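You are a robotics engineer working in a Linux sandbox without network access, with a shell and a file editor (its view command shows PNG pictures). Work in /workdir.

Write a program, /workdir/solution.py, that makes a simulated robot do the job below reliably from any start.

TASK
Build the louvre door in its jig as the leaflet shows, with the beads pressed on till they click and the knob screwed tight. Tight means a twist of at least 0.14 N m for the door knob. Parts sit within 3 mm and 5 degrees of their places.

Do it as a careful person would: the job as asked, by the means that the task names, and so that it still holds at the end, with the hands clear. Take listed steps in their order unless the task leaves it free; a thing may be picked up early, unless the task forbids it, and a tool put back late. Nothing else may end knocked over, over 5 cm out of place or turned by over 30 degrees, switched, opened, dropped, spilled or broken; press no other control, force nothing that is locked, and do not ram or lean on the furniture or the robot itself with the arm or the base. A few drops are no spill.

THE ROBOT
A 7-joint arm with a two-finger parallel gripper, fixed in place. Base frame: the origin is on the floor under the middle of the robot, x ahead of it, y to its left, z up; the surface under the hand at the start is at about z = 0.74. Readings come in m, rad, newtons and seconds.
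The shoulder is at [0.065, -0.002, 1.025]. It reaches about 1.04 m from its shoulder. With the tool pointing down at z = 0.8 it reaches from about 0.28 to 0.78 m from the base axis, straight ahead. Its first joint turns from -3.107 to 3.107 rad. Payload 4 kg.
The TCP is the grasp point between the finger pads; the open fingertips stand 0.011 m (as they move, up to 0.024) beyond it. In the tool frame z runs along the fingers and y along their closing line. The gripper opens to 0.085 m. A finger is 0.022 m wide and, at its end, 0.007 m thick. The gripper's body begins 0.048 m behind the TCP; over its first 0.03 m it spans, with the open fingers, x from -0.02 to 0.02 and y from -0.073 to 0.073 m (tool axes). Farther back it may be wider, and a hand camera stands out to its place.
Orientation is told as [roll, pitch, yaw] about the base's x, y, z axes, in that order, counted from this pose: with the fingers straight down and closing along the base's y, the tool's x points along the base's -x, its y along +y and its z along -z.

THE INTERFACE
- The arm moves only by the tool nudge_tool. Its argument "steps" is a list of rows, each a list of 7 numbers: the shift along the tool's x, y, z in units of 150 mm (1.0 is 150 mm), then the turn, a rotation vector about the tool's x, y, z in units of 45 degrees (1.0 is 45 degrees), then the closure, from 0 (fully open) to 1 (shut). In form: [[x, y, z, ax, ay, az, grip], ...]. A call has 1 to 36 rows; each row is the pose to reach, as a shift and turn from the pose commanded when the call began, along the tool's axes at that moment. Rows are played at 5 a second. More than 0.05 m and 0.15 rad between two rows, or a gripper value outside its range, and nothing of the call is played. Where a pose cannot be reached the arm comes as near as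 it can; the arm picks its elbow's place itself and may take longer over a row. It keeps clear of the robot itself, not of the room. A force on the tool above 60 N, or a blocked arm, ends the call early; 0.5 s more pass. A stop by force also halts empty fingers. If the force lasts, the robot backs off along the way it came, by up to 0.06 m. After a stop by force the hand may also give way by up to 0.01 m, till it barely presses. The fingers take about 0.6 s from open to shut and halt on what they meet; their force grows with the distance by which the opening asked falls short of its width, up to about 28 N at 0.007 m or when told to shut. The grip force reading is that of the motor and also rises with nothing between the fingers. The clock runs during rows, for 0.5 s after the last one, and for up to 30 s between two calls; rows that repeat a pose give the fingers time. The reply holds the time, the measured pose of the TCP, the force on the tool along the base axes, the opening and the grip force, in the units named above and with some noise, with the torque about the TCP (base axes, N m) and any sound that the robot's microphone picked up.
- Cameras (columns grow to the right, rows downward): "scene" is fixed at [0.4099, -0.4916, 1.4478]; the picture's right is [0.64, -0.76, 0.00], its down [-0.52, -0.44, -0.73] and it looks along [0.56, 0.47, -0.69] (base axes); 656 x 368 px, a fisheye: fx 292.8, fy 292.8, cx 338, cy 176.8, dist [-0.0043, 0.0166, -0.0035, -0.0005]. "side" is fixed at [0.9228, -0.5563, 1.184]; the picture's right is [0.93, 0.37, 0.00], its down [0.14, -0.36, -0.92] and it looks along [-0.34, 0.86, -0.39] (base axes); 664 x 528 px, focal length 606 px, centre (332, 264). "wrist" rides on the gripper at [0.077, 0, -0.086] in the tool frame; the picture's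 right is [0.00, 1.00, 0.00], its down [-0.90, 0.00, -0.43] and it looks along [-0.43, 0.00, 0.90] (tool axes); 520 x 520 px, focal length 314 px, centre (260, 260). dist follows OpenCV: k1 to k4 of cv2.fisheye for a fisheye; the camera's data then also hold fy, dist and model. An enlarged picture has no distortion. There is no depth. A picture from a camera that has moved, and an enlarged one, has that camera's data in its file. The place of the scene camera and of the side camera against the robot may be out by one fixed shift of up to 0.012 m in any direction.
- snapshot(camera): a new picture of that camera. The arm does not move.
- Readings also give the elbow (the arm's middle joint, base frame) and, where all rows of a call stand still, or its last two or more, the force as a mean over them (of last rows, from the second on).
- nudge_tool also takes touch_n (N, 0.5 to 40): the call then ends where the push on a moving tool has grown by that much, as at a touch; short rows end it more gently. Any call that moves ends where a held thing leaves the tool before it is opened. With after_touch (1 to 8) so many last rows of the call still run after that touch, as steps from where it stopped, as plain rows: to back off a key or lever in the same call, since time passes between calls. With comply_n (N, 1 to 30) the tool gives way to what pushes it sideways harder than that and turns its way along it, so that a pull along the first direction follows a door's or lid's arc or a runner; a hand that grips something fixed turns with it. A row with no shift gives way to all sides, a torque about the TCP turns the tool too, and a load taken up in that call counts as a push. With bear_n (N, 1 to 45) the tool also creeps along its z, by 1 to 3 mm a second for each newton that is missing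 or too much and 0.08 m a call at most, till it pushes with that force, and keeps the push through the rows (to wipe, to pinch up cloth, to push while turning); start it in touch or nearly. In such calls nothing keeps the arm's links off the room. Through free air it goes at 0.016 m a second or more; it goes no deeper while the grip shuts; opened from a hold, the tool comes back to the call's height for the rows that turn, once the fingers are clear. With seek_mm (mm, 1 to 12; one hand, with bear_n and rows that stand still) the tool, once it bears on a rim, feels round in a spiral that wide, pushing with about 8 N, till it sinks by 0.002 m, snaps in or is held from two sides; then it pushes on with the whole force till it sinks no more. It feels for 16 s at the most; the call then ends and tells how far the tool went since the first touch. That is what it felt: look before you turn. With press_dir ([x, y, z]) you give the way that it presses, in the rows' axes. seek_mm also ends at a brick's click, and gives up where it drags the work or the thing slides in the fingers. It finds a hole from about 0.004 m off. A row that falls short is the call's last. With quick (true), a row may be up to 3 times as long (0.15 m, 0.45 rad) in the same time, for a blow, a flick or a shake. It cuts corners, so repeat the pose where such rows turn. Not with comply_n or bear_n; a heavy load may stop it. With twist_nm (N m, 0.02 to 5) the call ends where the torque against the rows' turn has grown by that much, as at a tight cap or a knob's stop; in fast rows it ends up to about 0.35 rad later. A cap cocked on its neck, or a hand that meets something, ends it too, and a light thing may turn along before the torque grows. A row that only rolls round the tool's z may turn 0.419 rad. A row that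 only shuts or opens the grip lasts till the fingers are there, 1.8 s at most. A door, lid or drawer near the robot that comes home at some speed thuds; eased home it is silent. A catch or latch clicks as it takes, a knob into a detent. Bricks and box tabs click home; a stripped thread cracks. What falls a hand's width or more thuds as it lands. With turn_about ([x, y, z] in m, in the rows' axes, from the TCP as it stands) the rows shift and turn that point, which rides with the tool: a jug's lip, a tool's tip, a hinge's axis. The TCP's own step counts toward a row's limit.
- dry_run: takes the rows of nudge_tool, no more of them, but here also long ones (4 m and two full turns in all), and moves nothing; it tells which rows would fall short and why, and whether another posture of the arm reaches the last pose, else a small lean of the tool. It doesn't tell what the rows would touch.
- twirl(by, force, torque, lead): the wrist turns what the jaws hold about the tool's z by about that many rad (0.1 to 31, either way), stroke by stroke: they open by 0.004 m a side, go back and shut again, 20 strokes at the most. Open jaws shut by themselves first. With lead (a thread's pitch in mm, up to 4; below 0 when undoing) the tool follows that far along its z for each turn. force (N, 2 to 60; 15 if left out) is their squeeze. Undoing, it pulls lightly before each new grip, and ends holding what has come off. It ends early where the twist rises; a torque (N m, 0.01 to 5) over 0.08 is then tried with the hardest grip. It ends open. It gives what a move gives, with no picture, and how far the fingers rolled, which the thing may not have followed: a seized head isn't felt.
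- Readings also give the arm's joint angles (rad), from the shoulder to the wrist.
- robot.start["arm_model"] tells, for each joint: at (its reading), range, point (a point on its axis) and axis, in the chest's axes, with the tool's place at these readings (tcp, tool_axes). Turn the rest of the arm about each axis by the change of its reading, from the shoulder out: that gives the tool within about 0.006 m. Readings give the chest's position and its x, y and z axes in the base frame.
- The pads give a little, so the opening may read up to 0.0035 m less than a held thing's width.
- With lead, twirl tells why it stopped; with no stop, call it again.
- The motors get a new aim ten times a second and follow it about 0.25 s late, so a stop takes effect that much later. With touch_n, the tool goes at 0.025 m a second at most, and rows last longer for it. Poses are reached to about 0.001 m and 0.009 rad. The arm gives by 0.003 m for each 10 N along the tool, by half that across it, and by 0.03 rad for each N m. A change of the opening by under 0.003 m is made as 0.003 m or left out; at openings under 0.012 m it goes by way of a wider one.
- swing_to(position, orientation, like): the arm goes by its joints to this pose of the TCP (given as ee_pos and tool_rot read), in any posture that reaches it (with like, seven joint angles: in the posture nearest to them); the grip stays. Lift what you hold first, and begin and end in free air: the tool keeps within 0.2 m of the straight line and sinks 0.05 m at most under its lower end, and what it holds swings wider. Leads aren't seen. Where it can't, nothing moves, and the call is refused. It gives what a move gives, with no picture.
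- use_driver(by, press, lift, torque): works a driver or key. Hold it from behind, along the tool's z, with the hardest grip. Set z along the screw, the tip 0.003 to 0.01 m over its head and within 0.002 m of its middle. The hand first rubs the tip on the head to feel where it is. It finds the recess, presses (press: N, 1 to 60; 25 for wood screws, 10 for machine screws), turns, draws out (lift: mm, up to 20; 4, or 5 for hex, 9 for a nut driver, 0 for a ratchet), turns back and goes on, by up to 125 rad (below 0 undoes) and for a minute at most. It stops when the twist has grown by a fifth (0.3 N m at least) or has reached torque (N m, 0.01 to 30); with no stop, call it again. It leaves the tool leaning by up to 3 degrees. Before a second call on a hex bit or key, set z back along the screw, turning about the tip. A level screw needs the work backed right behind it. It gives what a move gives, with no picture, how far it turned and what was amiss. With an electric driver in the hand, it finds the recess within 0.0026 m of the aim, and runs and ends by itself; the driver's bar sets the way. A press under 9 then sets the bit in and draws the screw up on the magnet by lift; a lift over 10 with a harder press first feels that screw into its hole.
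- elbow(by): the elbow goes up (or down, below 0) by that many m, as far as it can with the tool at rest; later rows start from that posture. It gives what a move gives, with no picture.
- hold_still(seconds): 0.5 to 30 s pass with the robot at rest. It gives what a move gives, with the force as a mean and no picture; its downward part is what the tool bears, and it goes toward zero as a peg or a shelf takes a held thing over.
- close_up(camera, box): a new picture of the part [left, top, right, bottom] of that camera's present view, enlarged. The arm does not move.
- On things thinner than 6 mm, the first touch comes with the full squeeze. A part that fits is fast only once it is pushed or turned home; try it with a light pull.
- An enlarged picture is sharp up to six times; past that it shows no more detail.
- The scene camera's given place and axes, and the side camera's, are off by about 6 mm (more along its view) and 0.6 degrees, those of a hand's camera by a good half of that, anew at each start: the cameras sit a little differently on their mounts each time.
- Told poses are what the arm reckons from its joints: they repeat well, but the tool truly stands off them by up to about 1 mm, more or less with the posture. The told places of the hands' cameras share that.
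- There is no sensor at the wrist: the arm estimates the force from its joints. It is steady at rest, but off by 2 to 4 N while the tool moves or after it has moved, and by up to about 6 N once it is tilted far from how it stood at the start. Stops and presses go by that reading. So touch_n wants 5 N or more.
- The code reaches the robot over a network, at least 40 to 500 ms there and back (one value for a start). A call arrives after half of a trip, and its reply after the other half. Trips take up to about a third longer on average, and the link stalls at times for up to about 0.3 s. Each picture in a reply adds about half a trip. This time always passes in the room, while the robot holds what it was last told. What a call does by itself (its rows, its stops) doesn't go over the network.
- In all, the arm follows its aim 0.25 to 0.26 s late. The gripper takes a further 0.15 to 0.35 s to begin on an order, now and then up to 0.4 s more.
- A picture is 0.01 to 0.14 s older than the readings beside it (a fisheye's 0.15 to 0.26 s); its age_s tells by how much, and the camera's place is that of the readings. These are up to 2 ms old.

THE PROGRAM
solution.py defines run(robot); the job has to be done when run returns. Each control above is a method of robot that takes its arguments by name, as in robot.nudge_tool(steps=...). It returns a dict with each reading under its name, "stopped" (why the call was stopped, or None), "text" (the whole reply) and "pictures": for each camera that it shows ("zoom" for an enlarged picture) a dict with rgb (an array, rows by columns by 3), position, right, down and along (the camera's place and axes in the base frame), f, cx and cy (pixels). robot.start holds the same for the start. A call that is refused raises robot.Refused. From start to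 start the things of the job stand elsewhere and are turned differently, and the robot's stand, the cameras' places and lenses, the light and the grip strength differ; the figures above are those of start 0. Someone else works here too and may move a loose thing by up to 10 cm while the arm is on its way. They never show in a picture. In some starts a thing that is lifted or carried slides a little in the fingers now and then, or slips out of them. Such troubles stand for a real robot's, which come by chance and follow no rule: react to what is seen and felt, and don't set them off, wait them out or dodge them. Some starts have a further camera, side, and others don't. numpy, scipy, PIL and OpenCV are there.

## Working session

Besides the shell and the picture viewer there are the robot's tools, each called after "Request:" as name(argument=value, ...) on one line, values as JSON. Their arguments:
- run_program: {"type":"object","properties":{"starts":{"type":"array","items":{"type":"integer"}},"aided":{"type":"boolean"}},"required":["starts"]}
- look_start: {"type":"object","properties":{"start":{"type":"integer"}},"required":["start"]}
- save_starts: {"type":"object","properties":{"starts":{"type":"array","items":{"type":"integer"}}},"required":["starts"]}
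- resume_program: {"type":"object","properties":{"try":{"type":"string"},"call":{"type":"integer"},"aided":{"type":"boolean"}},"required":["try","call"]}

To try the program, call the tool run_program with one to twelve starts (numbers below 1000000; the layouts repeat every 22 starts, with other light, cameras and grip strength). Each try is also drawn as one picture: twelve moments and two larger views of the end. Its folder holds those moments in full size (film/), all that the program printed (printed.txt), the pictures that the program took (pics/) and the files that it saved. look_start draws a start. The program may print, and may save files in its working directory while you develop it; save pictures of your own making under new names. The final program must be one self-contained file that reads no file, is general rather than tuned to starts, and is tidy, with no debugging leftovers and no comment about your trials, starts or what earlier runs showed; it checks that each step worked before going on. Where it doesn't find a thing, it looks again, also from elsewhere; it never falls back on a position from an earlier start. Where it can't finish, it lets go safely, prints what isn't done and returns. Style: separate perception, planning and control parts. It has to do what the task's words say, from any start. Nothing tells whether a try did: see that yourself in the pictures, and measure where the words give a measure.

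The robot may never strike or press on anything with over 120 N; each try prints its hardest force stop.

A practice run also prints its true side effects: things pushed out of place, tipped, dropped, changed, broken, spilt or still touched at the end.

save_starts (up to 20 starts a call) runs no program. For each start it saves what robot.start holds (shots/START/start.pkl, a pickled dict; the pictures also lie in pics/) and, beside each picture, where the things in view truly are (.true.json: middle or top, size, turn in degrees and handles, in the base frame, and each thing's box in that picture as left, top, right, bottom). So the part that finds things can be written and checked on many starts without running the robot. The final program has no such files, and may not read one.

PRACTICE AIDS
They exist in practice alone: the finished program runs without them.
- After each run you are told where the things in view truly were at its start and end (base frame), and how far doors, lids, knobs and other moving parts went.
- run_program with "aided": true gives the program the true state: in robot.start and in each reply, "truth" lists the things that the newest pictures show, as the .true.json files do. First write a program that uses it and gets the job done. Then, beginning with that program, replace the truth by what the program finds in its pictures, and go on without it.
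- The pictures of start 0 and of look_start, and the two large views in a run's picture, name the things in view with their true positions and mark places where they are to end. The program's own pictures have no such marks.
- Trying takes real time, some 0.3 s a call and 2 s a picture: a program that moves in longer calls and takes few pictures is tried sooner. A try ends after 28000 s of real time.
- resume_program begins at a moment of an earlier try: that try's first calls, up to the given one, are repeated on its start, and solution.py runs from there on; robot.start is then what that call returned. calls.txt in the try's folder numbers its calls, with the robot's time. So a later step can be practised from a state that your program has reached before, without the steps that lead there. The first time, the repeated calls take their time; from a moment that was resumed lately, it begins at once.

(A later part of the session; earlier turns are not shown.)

```bash
cd /workdir && cat dev/src/52_handler.py dev/src/54_builder.py
```

```text
# ======================================================================================
# The job: taking, carrying and leaving parts
# ======================================================================================

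IN_HAND = (3, 0.3, 2, 0.4, 3, 0.3)      # how far a part may sit off its planned place in the hand
GAUGED = (3, 0.3, 0.05, 0.1, 0.01, 0.3)  # the same once its height and pitch have been felt
UNTILTED = (3, 1, 2, 0.01, 0.01, 0.01)  # the same for a part whose tilt does not show


class Handler:
    """Takes parts up, brings them somewhere and lets go of them."""

    def __init__(self, arm, world, lookout):
        self.arm, self.world, self.lookout = arm, world, lookout
        self.taken = None               # the part last taken, at the pose where it lay
        self.grip = None                # how it was taken

    @property
    def part_pose(self):
        return self.arm.pose @ self.arm.held.pose

    def tool_for(self, part_pose):
        return part_pose @ inv(self.arm.held.pose)

    def fetch(self, thing, goals):
        """Takes a part so that it can be set at one of its goals, and returns that one; moves it first if need be."""
        for _ in range(5):
            grip, goal = choose_grip(self.world, thing, goals)
            if grip:
                self.take(thing, grip)
                return goal
            grip, spot = choose_grip(self.world, thing)
            if grip:
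                self.take(thing, grip)
                self.leave(spot)
                thing.astray = thing.shape not in PATTERNS or spot[2, 2] < 0.7
            elif thing.tries > 1 and not self.hemmed_in(thing):
                self.drag(thing)
            else:
                thing.tries += 3 * thing.astray
                break
            self.lookout.locate(thing)
        raise Setback(f'no way to take the {thing.shape.name}')

    def hemmed_in(self, thing):
        """Whether another part of its kind, not yet tried, lies so close that it had better be taken first."""
        fresh = [other for other in self.world.loose(thing.shape) if not other.tries]
        return clearance(apply(thing.pose, thing.shape.skin()), fresh, floor=0) < 18

    def drag(self, thing):
        """Draws a part out of a tight place with the shut fingertips on its top, until they catch or slide off."""
        arm, (start, end) = self.arm, choose_drag(self.world, thing)
        arm.set_gap(0)
        arm.travel(self.world, shift(z=25) @ start)
        thing.astray = True
        if arm.touch(shift(z=-12) @ start, force=6):
            top = arm.aim
            for pose in straight(top, end @ inv(start) @ top, 25):
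                arm.bear(9, shift(z=arm.aim[2, 3] - top[2, 3]) @ pose)
                if norm(arm.force[:2]) > 16 or arm.pose[2, 3] < top[2, 3] - 4:
                    break
            thing.pose = shift(*(arm.aim - start)[:2, 3]) @ thing.pose
        arm.withdraw(shift(z=40) @ arm.aim)

    def last_look(self, thing):
        """Checks from just over a part that it still lies as it did, and corrects its pose."""
        views, freedom, base = [self.arm.look()], (3, 3, 0.2, 0.05, 0.05, 1.5), inv(self.grip.stance.attitude)
        if thing.shape in (PEG, KNOB):
            views.append(self.arm.close_up(views[0], apply(thing.pose, np.vstack(thing.shape.solids))))
        if thing.shape in (PEG, KNOB) and self.grip.stance.upright:
            freedom = (1, 1, 0.05, 1.5, 1.5, 0.001) if thing.shape is PEG else (2, 2, 0.05, 0.05, 0.05, 0.001)
        if thing.shape is PEG or thing.astray:
            for view in views:
                view.depth, _ = render(view, self.world.others(thing))
        thing.astray |= thing.shape not in PATTERNS      # should the grip fail, only a hunt can find it again
        guesses = [thing.pose @ base @ shift(x, y) @ inv(base) for x, y in ((0, 0), *ring(4, 4))]
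        fit = first_good_fit(views, thing.shape, guesses, freedom, screens=self.world.all(LEAFLET), pivot=base)
        if fit.support() < 0.6:
            raise Setback(f'the {thing.shape.name} is no longer where it was')
        thing.pose = fit.pose

    def take(self, thing, grip):
        arm, shape, self.grip = self.arm, thing.shape, grip
        thing.pose = grip.stance.pose
        arm.set_gap(grip.opening)
        arm.travel(self.world, thing.pose @ grip.pose @ shift(z=-BACK_OFF))
        self.last_look(thing)
        tool = thing.pose @ grip.pose
        arm.touch(tool @ shift(z=20 - BACK_OFF), tool, shift(z=-grip.stance.hold.sink) @ tool, force=9, step=5)
        if difference(tool, arm.pose)[2] < -2.5:
            arm.withdraw(tool @ shift(z=-BACK_OFF))
            raise Setback(f'something is in the way at the {shape.name}')
        arm.set_gap(0)
        if not -3 < arm.gap - grip.stance.width < 6:
            arm.set_gap(grip.opening)
            arm.withdraw(tool @ shift(z=-BACK_OFF))
            raise Setback(f'the fingers have missed the {shape.name}')
        self.world.things.remove(thing)
        self.taken, arm.held = thing, Thing(shape, inv(tool) @ shift(z=tool[2, 3] - arm.pose[2, 3]) @ tool @ grip.grasp)
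        arm.line(arm.aim @ shift(*grip.lift), 8)

    def lose(self, position):
        """Notes that the part has fallen from this position."""
        self.taken.pose, self.taken.astray = shift(*position[:2], TABLE_Z) @ turn(z=heading(self.arm.aim[:3, 1]) + 90), True
        self.world.things.append(self.taken)

    def hover(self, part_pose, *marks, freedom=IN_HAND):
        """Brings the part to a pose and checks its place in the hand; returns pictures, with close-ups of the marks."""
        arm = self.arm
        arm.travel(self.world, self.tool_for(part_pose))
        views = [arm.look()]
        views += [arm.close_up(views[0], points) for points in marks]
        base = inv(self.grip.stance.attitude)
        pivot = base @ shift(*inv(arm.held.pose @ base)[:3, 3] - (0, 0, 12))
        slips = grid((0, 5, 10) if freedom[2] > 1 else [0], (0, -5, 5, -10, 10) if freedom[4] > 1 else [0])
        guesses = [views[0].hand @ arm.held.pose @ pivot @ shift(z=-down) @ turn(y=pitch) @ inv(pivot) for down, pitch in slips]
        best = first_good_fit(views, arm.held.shape, guesses, freedom, pivot=pivot)
        if best.support() < 0.5:
            raise Setback(f'the {arm.held.shape.name} does not sit as it should in the fingers')
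        arm.held.pose = inv(views[0].hand) @ best.pose
        return views

    def stand_on(self, place):
        """Stands the part on a level surface for a moment, which levels it in the fingers and tells its height there."""
        arm, attitude = self.arm, self.grip.stance.attitude
        arm.travel(self.world, self.tool_for(shift(z=18) @ place @ attitude))
        touched = arm.touch(self.tool_for(shift(z=-12) @ place @ attitude), force=8)
        step = difference(place, self.part_pose @ inv(attitude))
        if touched:
            arm.held.pose = inv(arm.pose) @ place @ offset(step * (1, 1, 0, 1, 0, 1)) @ attitude
        arm.line(shift(z=15) @ arm.aim)
        if not touched:
            raise Setback(f'the {arm.held.shape.name} does not sit as it should in the fingers')

    def hand_over(self):
        """Counts the part among the things on the table again, as astray until it has been checked."""
        thing = self.taken
        thing.pose, thing.astray, self.arm.held = self.part_pose, True, None
        self.world.things.append(thing)
        return thing

    def let_go(self, play=12, rise=BACK_OFF, push=None):
        """Opens the hand and draws it back, after a level push if one is given."""
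        arm, thing = self.arm, self.hand_over()
        arm.set_gap(arm.gap + play)
        if push is not None:
            arm.line(shift(*push) @ arm.aim, 4, rest=0)
        arm.withdraw(arm.aim @ shift(z=-rise))
        return thing

    def leave(self, spot):
        """Sets the part down; where it comes to stand on an edge, the upper finger pushes it over."""
        arm, astray, stance = self.arm, self.taken.astray, self.grip.stance
        arm.travel(self.world, self.tool_for(shift(z=25) @ spot))
        arm.touch(self.tool_for(shift(z=-35) @ spot), force=6)
        push = 26 * (spot @ inv(stance.attitude))[:2, 2] if stance.tipping else None
        self.let_go(self.grip.play, push=push).astray = astray

    def upright_at(self, point, gap):
        """The tool pointing down, turned as it is now, with its fingertips at this point."""
        return shift(*point) @ turn(z=heading(self.arm.aim[:3, 1]) + 90) @ DOWNWARD @ shift(z=-fingertip(gap))

    def press(self, point, force, over=25):
        """Presses on a point with the shut fingertips, coming from `over` it; returns how far above it they end."""
        arm, tool = self.arm, self.upright_at(point, 0)
        arm.set_gap(0)
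        arm.travel(self.world, shift(z=over) @ tool)
        if arm.touch(shift(z=-12) @ tool) and force:
            arm.bear(force)
        height = arm.pose[2, 3] - tool[2, 3]
        arm.withdraw(shift(z=over) @ tool)
        return height
# ======================================================================================
# The job: the leaflet's steps
# ======================================================================================

ATTEMPTS = 9


def both_ways(pose, cost=0):
    return [(cost, pose), (cost, pose @ turn(z=180))]


def all_round(pose):
    """The goals for a round part, which has to stand before it is taken there."""
    return lambda stance: [(0, pose @ turn(z=yaw)) for yaw in ALL_ROUND if stance.upright]


def peg_hole(rail, peg):
    """The pose of a peg, moved into the nearer hole of the rail."""
    holes = apply(rail.pose, grid((-STILE_Y, STILE_Y), [0], [0]))
    return frame(holes[norm(holes - peg[:3, 3]).argmin()], peg[:3, :3])


def slot_of(slat, slots):
    """The key of the slot that the slat has both its ends in, or None."""
    for key, slot in slots.items():
        ends = apply(inv(slot) @ slat.pose, grid((-73.5, 73.5), [0], [15]))
        if slat.aligned_with(slot, 40, 15) and (abs(ends[:, 1]) < 3).all() and (ends[:, 2] < 11).all():
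            return key
    return None


class Builder:
    """Builds the door step by step."""

    def __init__(self, robot):
        self.arm, self.world = Arm(robot), World()
        self.lookout = Lookout(self.arm, self.world)
        self.handler = Handler(self.arm, self.world, self.lookout)
        self.jig = None
        self.goal = None                # where the part in the hand is to go

    def steps(self):
        """The job as (name, method, arguments)."""
        return [('finding the kit', self.begin), ('first stile', self.stile), ('second stile', self.stile),
                ('left rail', self.rail, -1), ('right rail', self.rail, 1),
                *[(f'peg {k + 1}', self.peg, *corner) for k, corner in enumerate(itertools.product((-1, 1), (-1, 1)))],
                *[(f'slat {k + 1}', self.slat) for k in range(len(SLOT_X))],
                ('far bead', self.bead, PLAIN_STILE), ('near bead', self.bead, KNOB_STILE),
                ('knob', self.knob), ('tightening the knob', self.tighten)]

    def build(self):
        steps = self.steps()
        while steps and self.attempt(*steps[0]):
            steps.pop(0)
        self.attempt('clearing off', self.clear_off)
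        print('Not done: ' + ', '.join(name for name, *_ in steps) if steps else 'The door is built.')

    def attempt(self, name, step, *arguments):
        """Tries a step until it has worked. A part that will not go in is put back and taken anew."""
        for count in range(ATTEMPTS):
            try:
                if self.arm.held and (self.goal is None or count % 3 == 0):
                    self.handler.leave(self.handler.taken.pose)
                step(*arguments)
                return True
            except Setback as setback:
                print(f'{name}: {setback}')
                if isinstance(setback, Dropped):
                    self.handler.lose(setback.position)
        return False

    def begin(self):
        self.arm.unwind()
        self.jig = self.lookout.find_the_kit()

    def clear_off(self):
        if self.arm.held:
            self.arm.touch(shift(z=-150) @ self.arm.aim)
            self.handler.let_go()
        self.arm.set_gap(FULL_GAP / 2)
        if self.jig is not None:
            self.lookout.look_at(self.jig[:3, 3], 300)

    # ---- what the steps share --------------------------------------------------------

    def choose(self, *shapes):
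        """The part to go on with: the one in the hand, or else a loose one, after a look at it. Strays come first."""
        if self.arm.held:
            return self.handler.taken
        if not self.world.loose(*shapes):
            self.lookout.take_stock(self.lookout.survey())
        if not self.world.loose(*shapes):
            raise Setback(f'no {shapes[0].name} is to be found')
        thing = min(self.world.loose(*shapes), key=lambda thing: (
            thing.tries - 4.5 * thing.astray, norm(thing.position - (SHOULDER + self.jig[:3, 3]) / 2)))
        thing.tries += 1
        if thing.astray or thing.shape in PATTERNS:
            self.lookout.locate(thing)
        return thing

    def fetch(self, thing, goals):
        """Takes the part, unless it is in the hand; returns the pose among goals(stance) that it goes to."""
        if not self.arm.held:
            self.goal = None
            self.goal = self.handler.fetch(thing, goals)
        return self.goal.copy()

    def lower(self, *part_poses, **options):
        """Moves the held part slowly through these poses; True where it has met something."""
        return self.arm.touch(*map(self.handler.tool_for, part_poses), **options)

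    def end_first(self, entry, half, dip):
        """Lets a bar into a gap that it only just fits: one end goes in and up to its wall, then the other."""
        tilt = turn(y=np.degrees(dip / half))
        return self.lower(entry @ shift(-1.5, 0, 7) @ tilt, entry @ shift(-1.5) @ tilt,
                          entry @ shift(1.3) @ tilt, entry @ shift(1.3, 0, -dip), force=14, step=1.5)

    def height_over(self, goal):
        return difference(goal, self.handler.part_pose)[2]

    def settle(self, goal, within, at_worst=0.0):
        """Sees to it that the held part is down to within so much of its goal, feeling round for it if need be."""
        for options in ({}, {'seek_mm': 4}):
            if self.height_over(goal) > within:
                self.arm.bear(12, **options)
        if self.height_over(goal) > max(within, at_worst):
            self.back_out(goal)

    def back_out(self, goal):
        self.arm.withdraw(shift(*30 * goal[:3, 2]) @ self.arm.aim)
        raise Setback(f'the {self.arm.held.shape.name} does not go in')

    def confirm(self, thing, goal, height=2.0):
        """Checks by a picture that a part which has been let go lies at its goal."""
        fit = Fit([self.arm.look()], thing.shape, goal, (1, 1, 0.3, 0.1, 0.1, 0.3), reach=2.5)
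        if fit.support() < 0.6 or (abs(difference(goal, fit.pose)) > (2.5, 1.7, height, 2, 1, 1)).any():
            raise Setback(f'the {thing.shape.name} does not lie as it should')

    def accept(self, place, thing, pose):
        self.world.fitted[place], thing.pose, thing.astray = thing, pose, False

    def sight(self, views, thing):
        """Corrects the pose of a stile or rail in the door by these pictures."""
        screens = [*self.world.all(PEG, BEAD), Thing(self.arm.held.shape, self.handler.part_pose)]
        fit = Fit(views, thing.shape, thing.pose, (1, 1, 0.02, 0.003, 0.003, 0.3), reach=2.5, screens=screens)
        if fit.support() > 0.5 and steps_between(thing.pose, fit.pose, 2.4, 1.5) < 1:
            thing.pose = fit.pose

    # ---- the steps -------------------------------------------------------------------

    def stile(self):
        thing = self.choose(*STILES)
        goal = self.fetch(thing, lambda _: [(0, self.jig @ shift(y=-STILE_Y * slot_side(thing.shape)))])
        self.handler.hover(goal @ shift(z=22))
        outward = -1.5 * slot_side(thing.shape)
        self.lower(goal @ shift(z=16), goal @ shift(z=5), goal @ shift(0, outward, 4.5), goal @ shift(0, outward, -7), force=12)
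        self.settle(goal, 0.9, at_worst=1.5)
        self.confirm(self.handler.let_go(), goal, height=1.5)
        self.accept(thing.shape.name, thing, goal)

    def rail(self, side):
        goal = self.fetch(self.choose(RAIL), lambda _: both_ways(self.jig @ shift(side * RAIL_X) @ turn(z=90)))
        self.handler.hover(goal @ shift(z=38))
        outward = shift(*self.jig[:3, 0] * side * 1.2)
        self.end_first(outward @ goal @ shift(z=15), 66, 3.2)
        self.lower(outward @ goal @ shift(z=9), goal @ shift(z=5), goal @ shift(z=-8), force=14)
        self.settle(goal, 1.8)
        thing = self.handler.let_go()
        self.confirm(thing, goal)
        self.accept(('rail', side), thing, goal)

    def peg(self, x, y):
        if not any(peg.tries for peg in self.world.all(PEG)):
            self.lookout.locate_pegs()
        thing, rail = self.choose(PEG), self.world.fitted['rail', x]
        corner = self.jig @ shift(x * RAIL_X, y * STILE_Y, 3)
        if self.arm.held or not (thing.aligned_with(corner, 30, 10) and norm((thing.middle - corner[:3, 3])[:2]) < 3):
            self.insert_peg(thing, rail, corner)
        goal = peg_hole(rail, corner)
        if not any(abs(self.handler.press(apply(goal, (0, 0, 42)), force, 35)) < 2 for force in (25, 45)):
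            raise Setback('the peg does not go home')
        self.accept(('peg', x, y), thing, goal)

    def insert_peg(self, thing, rail, corner):
        goal = self.fetch(thing, all_round(corner))
        self.sight(self.handler.hover(goal @ shift(z=41), apply(goal, [(0, 0, 27), (0, 0, 52)])), rail)
        goal = peg_hole(rail, goal)
        self.lower(goal @ shift(z=38), goal @ shift(z=3), force=12, step=2)
        self.settle(goal, 25)
        self.handler.let_go(rise=max(self.height_over(goal), 3) + 20)

    def slat(self):
        thing = self.choose(SLAT)
        free = {k: self.jig @ slot for k, slot in enumerate(SLOTS) if ('slat', k) not in self.world.fitted}
        if self.arm.held or slot_of(thing, free) is None:
            self.insert_slat(thing, free)
        index = slot_of(thing, free)
        goal = free[index] @ shift(z=-SLOT_DEPTH)
        if self.push_slat(goal) > 2.5:
            raise Setback('the slat does not go home')
        self.confirm(thing, goal)
        self.accept(('slat', index), thing, goal)

    def insert_slat(self, thing, free):
        """Starts a slat in a pair of slots as deep as the hand can go, and lets it slide in."""
        def goals(stance):
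            """The hand needs room on the slat's lower side to hold it by its faces, on its upper side by its edges."""
            slot, ways = (min(free), ((19.5, 0), (8, 0))) if stance.upright else (max(free), ((12, 0), (8, 0), (7, 8)))
            return [goal for rank, (depth, flatter) in enumerate(ways)
                    for goal in both_ways(free[slot] @ turn(x=flatter) @ shift(z=-depth), 3 * rank)]

        goal = self.fetch(thing, goals)
        depth = (30 - (inv(self.jig) @ goal)[2, 3]) / goal[2, 2]
        mouth = goal @ shift(z=depth)
        local, upright = inv(self.jig) @ mouth, self.handler.grip.stance.upright
        self.handler.stand_on(self.jig @ shift(RAIL_X if upright else local[0, 3] - 2.5, 0, 30) @ turn(z=heading(local[:3, 0])))
        self.handler.hover(mouth @ shift(-16 * np.sign(inv(self.arm.held.pose)[0, 0]), 0, 22), freedom=GAUGED)
        self.end_first(mouth @ shift(z=0.5), 73.5, 5)
        self.lower(goal, force=10)
        if self.height_over(mouth) > -5.5:
            self.back_out(mouth)
        self.handler.let_go(6 if upright else 4)
        thing.pose = goal

    def push_slat(self, goal):
        """Pushes a slat down its slots with the shut fingers; returns by how much it still stands out."""
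        arm, top = self.arm, goal @ shift(z=30)
        side = 90 * np.sign(arm.aim[:3, 0] @ self.jig[:3, 1])
        axes = frame(axes=self.jig[:3, :3]) @ turn(y=20) @ turn(z=side) @ DOWNWARD
        far, near, home = (shift(*apply(top, (0, 0, back)) + (0, 0, 1)) @ axes @ shift(z=-fingertip(0)) for back in (45, 28, 0.5))
        arm.set_gap(0)
        arm.travel(self.world, far)
        arm.touch(near, home, force=10, step=5)
        short = (arm.pose[:3, 3] - home[:3, 3]) @ top[:3, 2]
        arm.withdraw(far)
        return short

    def bead(self, shape):
        stile, side = self.world.fitted[shape.name], slot_side(shape)
        seat = inv(stile.pose) @ self.fetch(self.choose(BEAD), lambda _: both_ways(stile.pose @ shift(0, side * PIN_Y, 30)))
        self.sight(self.handler.hover(stile.pose @ shift(0, -24 * side, 32) @ seat), stile)
        goal, self.arm.heard = stile.pose @ seat, ''
        self.arm.line(self.handler.tool_for(goal @ shift(z=30)))
        self.lower(goal @ shift(z=12), goal @ shift(z=-8), force=10, step=1.5)
        self.settle(goal, 4)
        thing = self.handler.let_go()
        if 'snap' not in self.arm.heard:
            self.confirm(thing, goal)
        for x, force in ((0, 30), (0, 45), (-PIN_X, 45), (PIN_X, 45)):
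            if 'snap' not in self.arm.heard:
                self.handler.press(apply(goal, (x, 0, 8)), force)
        if 'snap' not in self.arm.heard:
            raise Setback('the bead has not clicked')
        self.accept(('bead', side), thing, goal)

    def knob(self):
        stud = self.world.fitted[KNOB_STILE.name].pose @ shift(0, STUD_Y, 30)
        goal = self.fetch(self.choose(KNOB), all_round(stud @ shift(z=6))) @ shift(z=-6)
        self.handler.hover(goal @ shift(z=35), apply(goal, [(0, 0, 0), (0, 0, 60)]), freedom=UNTILTED)
        self.lower(goal @ shift(z=20), goal @ shift(z=-5), force=7, step=2)
        self.settle(goal, 8.5)
        self.accept('knob', self.handler.hand_over(), goal)

    def tighten(self):
        arm, knob = self.arm, self.world.fitted['knob']
        tight = any('torque asked' in self.screw(knob, 31) for _ in range(5))
        height = self.handler.press(apply(knob.pose, (0, 0, 32)), 0)
        if tight and height > 1.5:          # it has jammed on its way down
            self.screw(knob, -2 * np.pi * np.clip(7 - height, 1, 2))
        if abs(height) > 1.5 or not tight:
            raise Setback('the knob is not screwed down')

    def screw(self, knob, angle):
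        """Turns the knob on its stud, with the fingertips just clear of the bead; returns why the turning has ended."""
        arm, tool = self.arm, self.handler.upright_at(apply(knob.pose, (0, 0, 14)), KNOB_WIDTH)
        arm.set_gap(KNOB_WIDTH + 16)
        ending = 'blocked' if arm.touch(tool, force=10, step=5) else str(arm.twirl(angle)['stopped'])
        arm.set_gap(KNOB_WIDTH + 16)
        arm.withdraw(shift(z=45) @ arm.aim)
        return ending


def run(robot):
    Builder(robot).build()
```

```bash
cd /workdir && cat tmp/st.py; cat dev/ev.sh dev/tr.sh; ls dev; cat dev/build.py; dev/ev.sh 032_start129
```

```text
import sys,glob; sys.path.insert(0,'/workdir/dev')
from viz import *
from multiprocessing import Pool
def one(run):
    try: V,X=loadlog(run)
    except Exception: return ''
    F=X['fits']; out=[]; seen=set()
    for i,(n,vs,name,guess,pose,scr) in enumerate(F):
        if 'stile' in name and tuple(vs) not in seen and i+7<len(F) and F[i+7][1]==vs and name=='knob stile' and F[i+7][2]=='plain stile':
            seen.add(tuple(vs)); rough=guess@shift(4); sc=[Thing(SHAPES[a],p) for a,p in scr]; v=[V[j] for j in vs]
            fits=[Fit(v,s,rough@shift(x)@turn(z=yaw),LYING,screens=sc) for s in STILES for yaw in (0,180) for x in (-20,-12,-4,4,12,20)]
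            key=lambda f:f.support()+f.support(NOTCH,SPOT); b=max(fits,key=key)
            wrong=max([f for f in fits if f.shape is not b.shape or steps_between(f.pose,b.pose,3,3)>1],key=key)
            out.append(f"{run} {b.shape.name[:5]} dx={difference(rough,b.pose)[0]:5.1f} {b.support():.2f} N{b.support(NOTCH):.2f} S{b.support(SPOT):.2f} | {wrong.support():.2f} N{wrong.support(NOTCH):.2f} S{wrong.support(SPOT):.2f}")
            if len(out)==2: break
    return '\n'.join(out)
if __name__=='__main__':
    with Pool(2) as p:
        for s in p.imap(one,[r[5:] for r in sorted(glob.glob('runs/032*')+glob.glob('runs/027*')+glob.glob('runs/030*'))]): print(s,flush=True)
#!/bin/bash
# events of a run, from the first trouble of each step on
for d in "$@"; do echo "#### $d"; awk '/^==/{h=$0; on=0} /PROVOKED|^!!/{if(!on){print h; on=1}} on && /PROVOKED|^!!|HUNT|TAKE|LEAVE|DRAG/{print}' runs/$d/trace.txt | sed -e 's/ v\[\([0-9]*\),[0-9, ]*\]/ v\1/; s/\.0,/,/g; s/\.0)/)/; s/  */ /g; s/\[ /[/g; s/has slipped out of the fingers/SLIP/' | awk '!(/^!!/ && $0==p){print} {p=$0}' | cut -c1-130; done
#!/bin/bash
# usage: tr.sh run pattern-from [lines] [width]
sed -n "/$2/,\$p" /workdir/runs/$1/trace.txt | grep -v '^  view' | sed -E 's/ +/ /g; s/\[ /[/g; s/ \]/]/g; s/-0\. /0 /g; s/([0-9])\. /\1 /g; s/([0-9])\.\]/\1]/g; s/nudge //; s/stopped in row/row/; s/\{.touch_n.: ([0-9]+)\}/T\1/' | cut -c1-${4:-230} | head -${3:-60}
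build.py
ev.sh
lib0.py
prog.py
src
sub.py
tails
tr.sh
truth.py
viz.py
import sys,glob,pickle,base64,zlib
src=''.join(open(f).read().rstrip('\n')+'\n\n\n' for f in sorted(glob.glob('/workdir/dev/src/*.py')))
src=src.rstrip('\n')+'\n'
open('/workdir/dev/prog.py','w').write(src)
for t in sys.argv[1:]:
    if t.startswith('resume:'):
        _,run,step=t.split(':'); C=pickle.load(open(f'/workdir/runs/{run}/ckpt.pkl','rb'))
        c=[c for c in C if c['step']==int(step)][0]; print('resume at call',c['calls'])
        src+=f"\nimport base64,zlib\nRESUME=pickle.loads(zlib.decompress(base64.b64decode({base64.b64encode(zlib.compress(pickle.dumps(c)))!r})))\n"
    else: src+='\n\n'+open(f'/workdir/dev/tails/{t}.py').read()
open('/workdir/solution.py','w').write(src)
compile(src,'solution.py','exec'); print('built',len(src.splitlines()),'lines')
#### 032_start129
== 0 first stile
!! first stile: the knob stile does not lie as it should
 HUNT0 knob stile v26 m=1.20 sc=0.22 at=[28.2 -87.1 20.5] up=[0.04 0. 1. ] yaw=0
 HUNT1 knob stile v30 m=1.21 sc=0.22 at=[22.2 -87.2 20.4] up=[0.04 -0.02 1. ] yaw=0
 HUNT2 knob stile v34 m=1.10 sc=0.14 at=[28.3 -87.3 20.3] up=[0.04 -0. 1. ] yaw=0
 HUNT3 knob stile v38 m=1.23 sc=0.25 at=[22.5 -87.3 20. ] up=[0.03 -0.01 1. ] yaw=0
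 TAKE knob stile at=[22.5 -87.3 20. ] up=[0.03 -0.01 1. ] yaw=0 (0, 14, 20, 0, 0, 0, 0) w=44.0
!! first stile: the knob stile does not go in
 LEAVE at=[28.2 -87.4 20.6] up=[0.03 -0.01 1. ] yaw=0
 HUNT4 knob stile v49 m=1.17 sc=0.22 at=[22.6 -87. 20.2] up=[0.03 0.06 1. ] yaw=0
 HUNT5 knob stile v53 m=0.96 sc=0.24 at=[-18.6 -86.9 18.6] up=[0.04 0.05 1. ] yaw=0
 TAKE knob stile at=[22.6 -87. 20.2] up=[0.03 0.06 1. ] yaw=0 (0, 14, 20, 0, 0, 0, 0) w=44.0
== 1 second stile
!! second stile: the knob stile is no longer where it was
 HUNT7 knob stile v76 m=1.54 sc=0.33 at=[-517.7 -67.1 2.4] up=[-0. 0. 1.] yaw=107
 TAKE knob stile at=[-517.7 -67.1 2.4] up=[-0. 0. 1.] yaw=107 (0, 23, 20, 0, -10, 0, 0) w=44.0
!! second stile: the place to go to is taken
 LEAVE at=[-517.7 -67.1 2.7] up=[-0. 0. 1.] yaw=107
 HUNT8 knob stile v85 m=1.60 sc=0.37 at=[-518.3 -66.8 3.3] up=[0. 0.01 1. ] yaw=107
 TAKE knob stile at=[-518.3 -66.8 3.3] up=[0. 0.01 1. ] yaw=107 (0, 23, 20, 0, -10, 0, 0) w=44.0
!! second stile: the place to go to is taken
 LEAVE at=[-517.9 -66.7 2.7] up=[-0. 0.01 1. ] yaw=107
 HUNT9 knob stile v94 m=1.51 sc=0.33 at=[-517.8 -66.4 2.2] up=[-0. 0. 1.] yaw=107
 TAKE knob stile at=[-517.8 -66.4 2.2] up=[-0. 0. 1.] yaw=107 (0, 23, 20, 0, -10, 0, 0) w=44.0
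!! second stile: the place to go to is taken
== 21 clearing off
!! Not done: second stile, left rail, right rail, peg 1, peg 2, peg 3, peg 4, slat 1, slat 2, slat 3, slat 4, slat 5, slat 6, slat
```

```bash
cd /workdir && cat dev/viz.py | head -70; cat dev/tails/log.py; cat dev/sub.py
```

```text
import sys,pickle,time; sys.path.insert(0,'/workdir/dev')
from prog import *
np.set_printoptions(precision=2,suppress=True,linewidth=200)
def draw(fit,k=2,idx=None):
    out=[]
    for e in fit.edges:
        im=cv2.resize(e.view.rgb[...,::-1],None,fx=k,fy=k,interpolation=cv2.INTER_CUBIC)
        im[cv2.resize(e.covered,None,fx=k,fy=k,interpolation=cv2.INTER_NEAREST)>0,0]=90
        px=e.view.project(apply(fit.pose,e.points)); ag=e.agreement(fit.pose)
        for p,a in zip(px,ag): cv2.circle(im,tuple((((p+.5)*k-.5)*16).astype(int)),14,(255,255,0) if a>.5 else (0,0,255),-1,cv2.LINE_AA,4)
        out.append(im)
    return out
def tile(ims,cols,W=None,name='tmp/a.png'):
    W=W or ims[0].shape[0]; ims=[cv2.resize(i,(W,W),interpolation=cv2.INTER_AREA) for i in ims]
    while len(ims)%cols: ims.append(0*ims[0])
    cv2.imwrite('/workdir/'+name,np.vstack([np.hstack(ims[k:k+cols]) for k in range(0,len(ims),cols)]))
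def six(T): return difference(np.eye(4),T)
def loadlog(d):
    L,extra=pickle.load(open(f'/workdir/runs/{d}/log.pkl','rb')); o=Optics()
    class Lazy:
        def __len__(s): return len(L)
        def __getitem__(s,k):
            if isinstance(k,slice): return [s[i] for i in range(len(L))[k]]
            p=L[k]; return View(dict(p,rgb=cv2.imdecode(p['png'],1)),p['gap']*1000,o)
    V=Lazy(); V.optics=o; V.raw=L
    if isinstance(extra,dict) and 'colour' in extra: o.table_colour=extra['colour']; o.mount_error=extra['mount']
    else: o.table_colour=table_colour(V[:12])
    return V,extra
import prog as _p
SHAPES={s.name:s for s in vars(_p).values() if isinstance(s,Shape)}
def overlay(v,shape,pose,k=2,screens=()):
    """model edges at a pose, coloured by agreement"""
    e=Edges(v,shape,pose,v.covered(screens)).measure(.5)
    class F: edges=[e]
    F.pose=pose
    return draw(F,k)[0]
def showfits(d,ids,cols=3,W=620,crop=None):
    V,X=loadlog(d); ims=[]
    for i in ids:
        _,vs,name,guess,pose,scr=X['fits'][i]
        for j in vs:
            im=overlay(V[j],SHAPES[name],pose,2,[Thing(SHAPES[n],p) for n,p in scr])
            if crop: x,y,s=crop; im=im[2*y:2*(y+s),2*x:2*(x+s)].copy()
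            cv2.putText(im,f'fit{i} v{j} {name}',(5,25),0,.8,(0,255,255),2); ims.append(im)
    tile(ims,cols,W)
def showviews(d,ids,cols=3,W=520):
    V,X=loadlog(d); ims=[]
    for j in ids:
        im=V[j].rgb[...,::-1].copy(); cv2.putText(im,f'v{j}',(5,20),0,.6,(0,255,255),2); ims.append(im)
    tile(ims,cols,W)
def world_of(X):
    w=World()
    for n,p in X['things']: w.add(SHAPES[n],p)
    return w
import pickle, time
np.set_printoptions(precision=2, suppress=True, linewidth=170)
LOG = []
_init = View.__init__
def _view_init(self, picture, gap, optics):
    _init(self, picture, gap, optics)
    self.index = len(LOG)
    LOG.append(dict({k: v for k, v in picture.items() if k != 'rgb'}, gap=gap / 1000, png=cv2.imencode('.png', self.rgb)[1]))
View.__init__ = _view_init
def six(T): return difference(np.eye(4), T)
def dump(extra=None): pickle.dump((LOG, extra), open('log.pkl', 'wb'))
def _p(p): return '/workdir/dev/src/'+(p if p.endswith('.py') else p+'.py')
def sub(p,a,b):
    p=_p(p); s=open(p).read(); assert s.count(a)==1,(p,s.count(a),a); open(p,'w').write(s.replace(a,b))
def between(p,a,b,new):
    p=_p(p); s=open(p).read(); i=s.index(a); j=s.index(b,i) if b else len(s); open(p,'w').write(s[:i]+new+s[j:])
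```

```bash
cd /workdir && for r in 032_start116 032_start126 032_start131 032_start132; do dev/ev.sh $r; done; cat dev/tails/trace.py
```

```text
#### 032_start116
== 3 right rail
!! right rail: the rail SLIP
 HUNT0 rail v36 m=1.74 sc=0.46 at=[-454.5 -28.4 2.6] up=[-0. -0. 1.] yaw=122
 TAKE rail at=[-454.5 -28.4 2.6] up=[-0. -0. 1.] yaw=122 (0, 14, 20, 0, 0, 0, 0) w=42.0
== 9 slat 2
!! slat 2: the slat SLIP
 HUNT1 slat v68 m=1.32 sc=0.42 at=[145.5 -1.4 44.3] up=[-0.01 0.02 1. ] yaw=89
 TAKE slat at=[145.5 -1.4 44.3] up=[-0.01 0.02 1. ] yaw=89 (0, 21, 9, 0, 0, 0, 0) w=6.0
== 19 knob
!! knob: the fingers have missed the knob
 HUNT2 knob v122 m=1.32 sc=0.22 at=[289. 234.6 6.5] up=[0.93 -0. -0.36] yaw=47
 TAKE knob at=[289. 234.6 6.5] up=[0.93 -0. -0.36] yaw=47 (0, 3, 20, 180, -50, 0, 0) w=31.8
!! knob: the knob is no longer where it was
 HUNT3 knob v132 m=1.43 sc=0.17 at=[288.8 234.6 6.5] up=[0.92 0. -0.4 ] yaw=47
 TAKE knob at=[288.8 234.6 6.5] up=[0.92 0. -0.4 ] yaw=47 (0, 3, 20, 180, -50, 0, 0) w=31.8
 LEAVE at=[-543.5 -25.2 4.2] up=[1. 0. 0.] yaw=-137
 HUNT4 knob v142 m=1.56 sc=0.19 at=[-555. -31.2 3.4] up=[1. 0. 0.01] yaw=43
 TAKE knob at=[-555. -31.2 3.4] up=[1. 0. 0.01] yaw=43 (0, 3, 20, 180, 40, 0, 0) w=31.8
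 LEAVE at=[-492.2 17.9 4.2] up=[0. 0. 1.] yaw=101
 TAKE knob at=[-491.9 17.9 4.2] up=[0. -0. 1.] yaw=102 (0, 10, 20, 90, 0, 0, 0) w=31.8
!! knob: the knob SLIP
 HUNT5 knob v156 m=1.74 sc=0.41 at=[-354.9 -15.9 3.2] up=[0.01 0. -1. ] yaw=-133
 TAKE knob at=[-354.9 -15.9 3.2] up=[0.01 0. -1. ] yaw=-133 (0, 3, 20, 0, 40, 0, 0) w=31.8
!! knob: the knob is no longer where it was
 HUNT6 knob v166 m=1.74 sc=0.42 at=[-354.8 -15.9 2.9] up=[0.01 0. -1. ] yaw=-122
 TAKE knob at=[-354.8 -15.9 2.9] up=[0.01 0. -1. ] yaw=-122 (0, 3, 20, 0, 40, 0, 0) w=31.8
!! knob: the knob is no longer where it was
 HUNT7 knob v176 m=1.77 sc=0.44 at=[-354.8 -15.8 3.4] up=[0.01 0. -1. ] yaw=-150
 TAKE knob at=[-354.8 -15.8 3.4] up=[0.01 0. -1. ] yaw=-150 (0, 3, 20, 0, 40, 0, 0) w=31.8
 LEAVE at=[-505. 8.2 4.2] up=[-1. 0. 0.] yaw=-143
 HUNT8 knob v186 m=1.56 sc=0.18 at=[-506.1 8.6 3.3] up=[1. -0. -0.] yaw=-143
 TAKE knob at=[-506.1 8.6 3.3] up=[1. -0. -0.] yaw=-143 (0, 3, 20, 180, 40, 0, 0) w=31.8
 LEAVE at=[-492.2 17.9 4.2] up=[0. 0. 1.] yaw=101
 TAKE knob at=[-492.2 18.3 4.2] up=[-0. -0. 1.] yaw=102 (0, 10, 20, 45, 0, 0, 0) w=31.8
== 21 clearing off
!! The door is built.
#### 032_start126
== 1 second stile
!! second stile: the plain stile SLIP
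 HUNT0 plain stile v26 m=1.45 sc=0.31 at=[-295.3 36.9 2.6] up=[-0. 0.01 1. ] yaw=79
 TAKE plain stile at=[-295.3 36.9 2.6] up=[-0. 0.01 1. ] yaw=79 (0, 14, 20, 0, 0, 0, 0) w=44.0
== 20 tightening the knob
!! tightening the knob: the knob is not screwed down
== 21 clearing off
!! The door is built.
#### 032_start131
== 3 right rail
!! right rail: the rail is no longer where it was
 TAKE rail at=[401.8 153. 3.2] up=[-0. 0. 1.] yaw=177 (25, 14, 20, 180, -20, 0, 0) w=42.0
== 11 slat 4
!! slat 4: the slat SLIP
 HUNT0 slat v67 m=1.35 sc=0.39 at=[319.2 -96. 18.4] up=[-0. -0. 1.] yaw=90
 TAKE slat at=[319.2 -96. 18.4] up=[-0. -0. 1.] yaw=90 (0, 21, 7, 0, 0, 0, 0) w=6.0
== 18 near bead
!! near bead: something is in the way at the bead
 TAKE bead at=[345.1 74.5 4.1] up=[-0. 0. 1.] yaw=-180 (28, 1.5, 16, 180, 0, 0, 0) w=24.0
== 21 clearing off
!! The door is built.
#### 032_start132
== 3 right rail
!! right rail: the rail is no longer where it was
 TAKE rail at=[-504.9 47.8 3.4] up=[-0. 0. 1.] yaw=-179 (0, 14, 20, 0, 0, 0, 0) w=42.0
== 9 slat 2
!! slat 2: the slat SLIP
 HUNT0 slat v62 m=1.33 sc=0.42 at=[-67.1 -11. 22.1] up=[0.21 0.98 -0. ] yaw=-76
 TAKE slat at=[-67.1 -11. 22.1] up=[0.21 0.98 -0. ] yaw=-76 (40, 0.7, 14, 180, 10, 0, 0) w=30.0
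!! slat 2: the slat SLIP
 HUNT1 slat v71 m=1.31 sc=0.42 at=[103.7 -13.9 24.4] up=[-0.21 -0.93 -0.28] yaw=113
 TAKE slat at=[103.7 -13.9 24.4] up=[-0.21 -0.93 -0.28] yaw=113 (20, 0.7, 14, 0, 20, 0, 0) w=30.0
!! slat 2: the slat does not go in
 LEAVE at=[102.6 -12.4 24.1] up=[-0.21 0.93 0.28] yaw=113
 HUNT2 slat v81 m=1.27 sc=0.43 at=[99.2 -10.6 23.3] up=[0.22 0.97 -0.12] yaw=-68
 TAKE slat at=[99.2 -10.6 23.3] up=[0.22 0.97 -0.12] yaw=-68 (-40, 0.7, 14, 180, 0, 0, 0) w=30.0
== 19 knob
!! knob: the knob SLIP
 HUNT3 knob v133 m=1.29 sc=0.20 at=[-277.3 43.7 0.9] up=[0.96 0. 0.27] yaw=-160
 TAKE knob at=[-277.3 43.7 0.9] up=[0.96 0. 0.27] yaw=-160 (0, 3, 20, 180, 40, 0, 0) w=31.8
 LEAVE at=[-436.4 4.5 4.3] up=[0. 0. 1.] yaw=50
 TAKE knob at=[-437.2 3.5 4.3] up=[-0. -0. 1.] yaw=51 (0, 10, 20, 45, 0, 0, 0) w=31.8
== 21 clearing off
!! The door is built.
def _wrap(cls, name, after):
    f = getattr(cls, name)
    def g(self, *a, **k):
        r = f(self, *a, **k); after(self, r, *a, **k); return r
    setattr(cls, name, g)
TR = []
KNOWN = ('clock', 'ee_pos', 'tool_rot', 'force', 'moment', 'finger_gap', 'gripper_force', 'joint angles', 'elbow', 'chest position', 'chest axes', 'mean force', 'stopped')
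CALLS = [0]
class Counting:
    def __init__(s, r): s.r = r; s.start = r.start; s.Refused = r.Refused
    def __getattr__(s, n):
        f = getattr(s.r, n)
        def g(**k):
            CALLS[0] += 1; r = f(**k)
            if n not in ('snapshot', 'close_up'):
                o = {a: b for a, b in k.items() if a != 'steps'}
                tr(f"  #{CALLS[0]} {n[:5]} n={len(k.get('steps', []))} {o or ''} F={np.round(r.get('mean force', r['force']), 1)} gap={r['finger_gap']*1000:.1f} {(r['stopped'] or '').replace('the force on the tool changed by as much as was asked; the commanded pose now lies on the row', 'TOUCH').replace('s line, as far along as the tool got', '')} {' / '.join(l for l in r['text'].splitlines() if l.split(':')[0] not in KNOWN and not l.startswith(('joints allow', 'stopped')))[:260]}")
            return r
        return g
def tr(s): TR.append(s)
B = [None]
def rel(T): return difference(B[0].jig, T) if B[0] is not None and B[0].jig is not None else six(T)
def _played(self, r, poses, *a, **k):
    TR[-1] += f" | err={difference(poses[-1], self.pose).round(1)}" + (f" part={apply(inv(B[0].jig), (self.pose @ self.held.pose)[:3, 3]).round(1)}" if self.held else '')
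_wrap(Arm, 'play', _played)
_wrap(Arm, 'look', lambda s, r: tr(f"  view {r.index} q={np.round(s.reply['joint angles'], 1)}"))
FITS = []
QUIET = [False]; HUNTS = []
def _fitted(s, r, views, shape, guess, *a, **k):
    if QUIET[0]: return
    FITS.append((len(TR), [v.index for v in views], shape.name, guess, s.pose, [(t.shape.name, t.pose) for t in k.get('screens', ())]))
    if shape is not JIG: tr(f"  fit{len(FITS)-1} {shape.name} v{[v.index for v in views]} d={difference(guess, s.pose)} sup={s.support():.2f}/{s.support(NOTCH, SPOT):.2f} n={s.weights.sum():.0f}")
_wrap(Fit, '__init__', _fitted)
def save(extra=None):
    b = B[0]; open('trace.txt', 'w').write('\n'.join(TR) + '\n')
    dump(dict(colour=b.arm.optics.table_colour, mount=b.arm.optics.mount_error, J=b.jig, fits=FITS, hunts=HUNTS, table=b.world.table, things=[(t.shape.name, t.pose) for t in b.world.things]))
def where(shape, pose): return f"at={apply(inv(B[0].jig) @ pose, shape.middle).round(1)} up={pose[2, :3].round(2)} yaw={heading((inv(B[0].jig) @ pose)[:3, 2 if shape in (PEG, KNOB) else 0]):.0f}"
_find = Hunt.find
def _found(s):
    QUIET[0] = True; m, p = _find(s); QUIET[0] = False
    HUNTS.append(dict(name=s.shape.name, views=[v.index for v in s.views], known=[(t.shape.name, t.pose) for t in s.known], seats=s.seats, merit=m, pose=p))
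    tr(f"  HUNT{len(HUNTS)-1} {s.shape.name} v{HUNTS[-1]['views']} m={m:.2f} " + (f"sc={s.score(p):.2f} {where(s.shape, p)}" if p is not None else ''))
    return m, p
Hunt.find = _found
_wrap(Hunt, 'likeliest', lambda s, r: tr(f"  likely v{[v.index for v in s.views]} " + ' '.join(f"{s.score(p):.2f}@{apply(inv(B[0].jig) @ p, s.shape.middle).round()}" for p in r[:4])))
_choose_drag = choose_drag
def choose_drag(w, t):
    a, b = _choose_drag(w, t); tr(f"  DRAG {t.shape.name} {rel(a)[:3].round()} -> {rel(b)[:3].round()}"); return a, b
```

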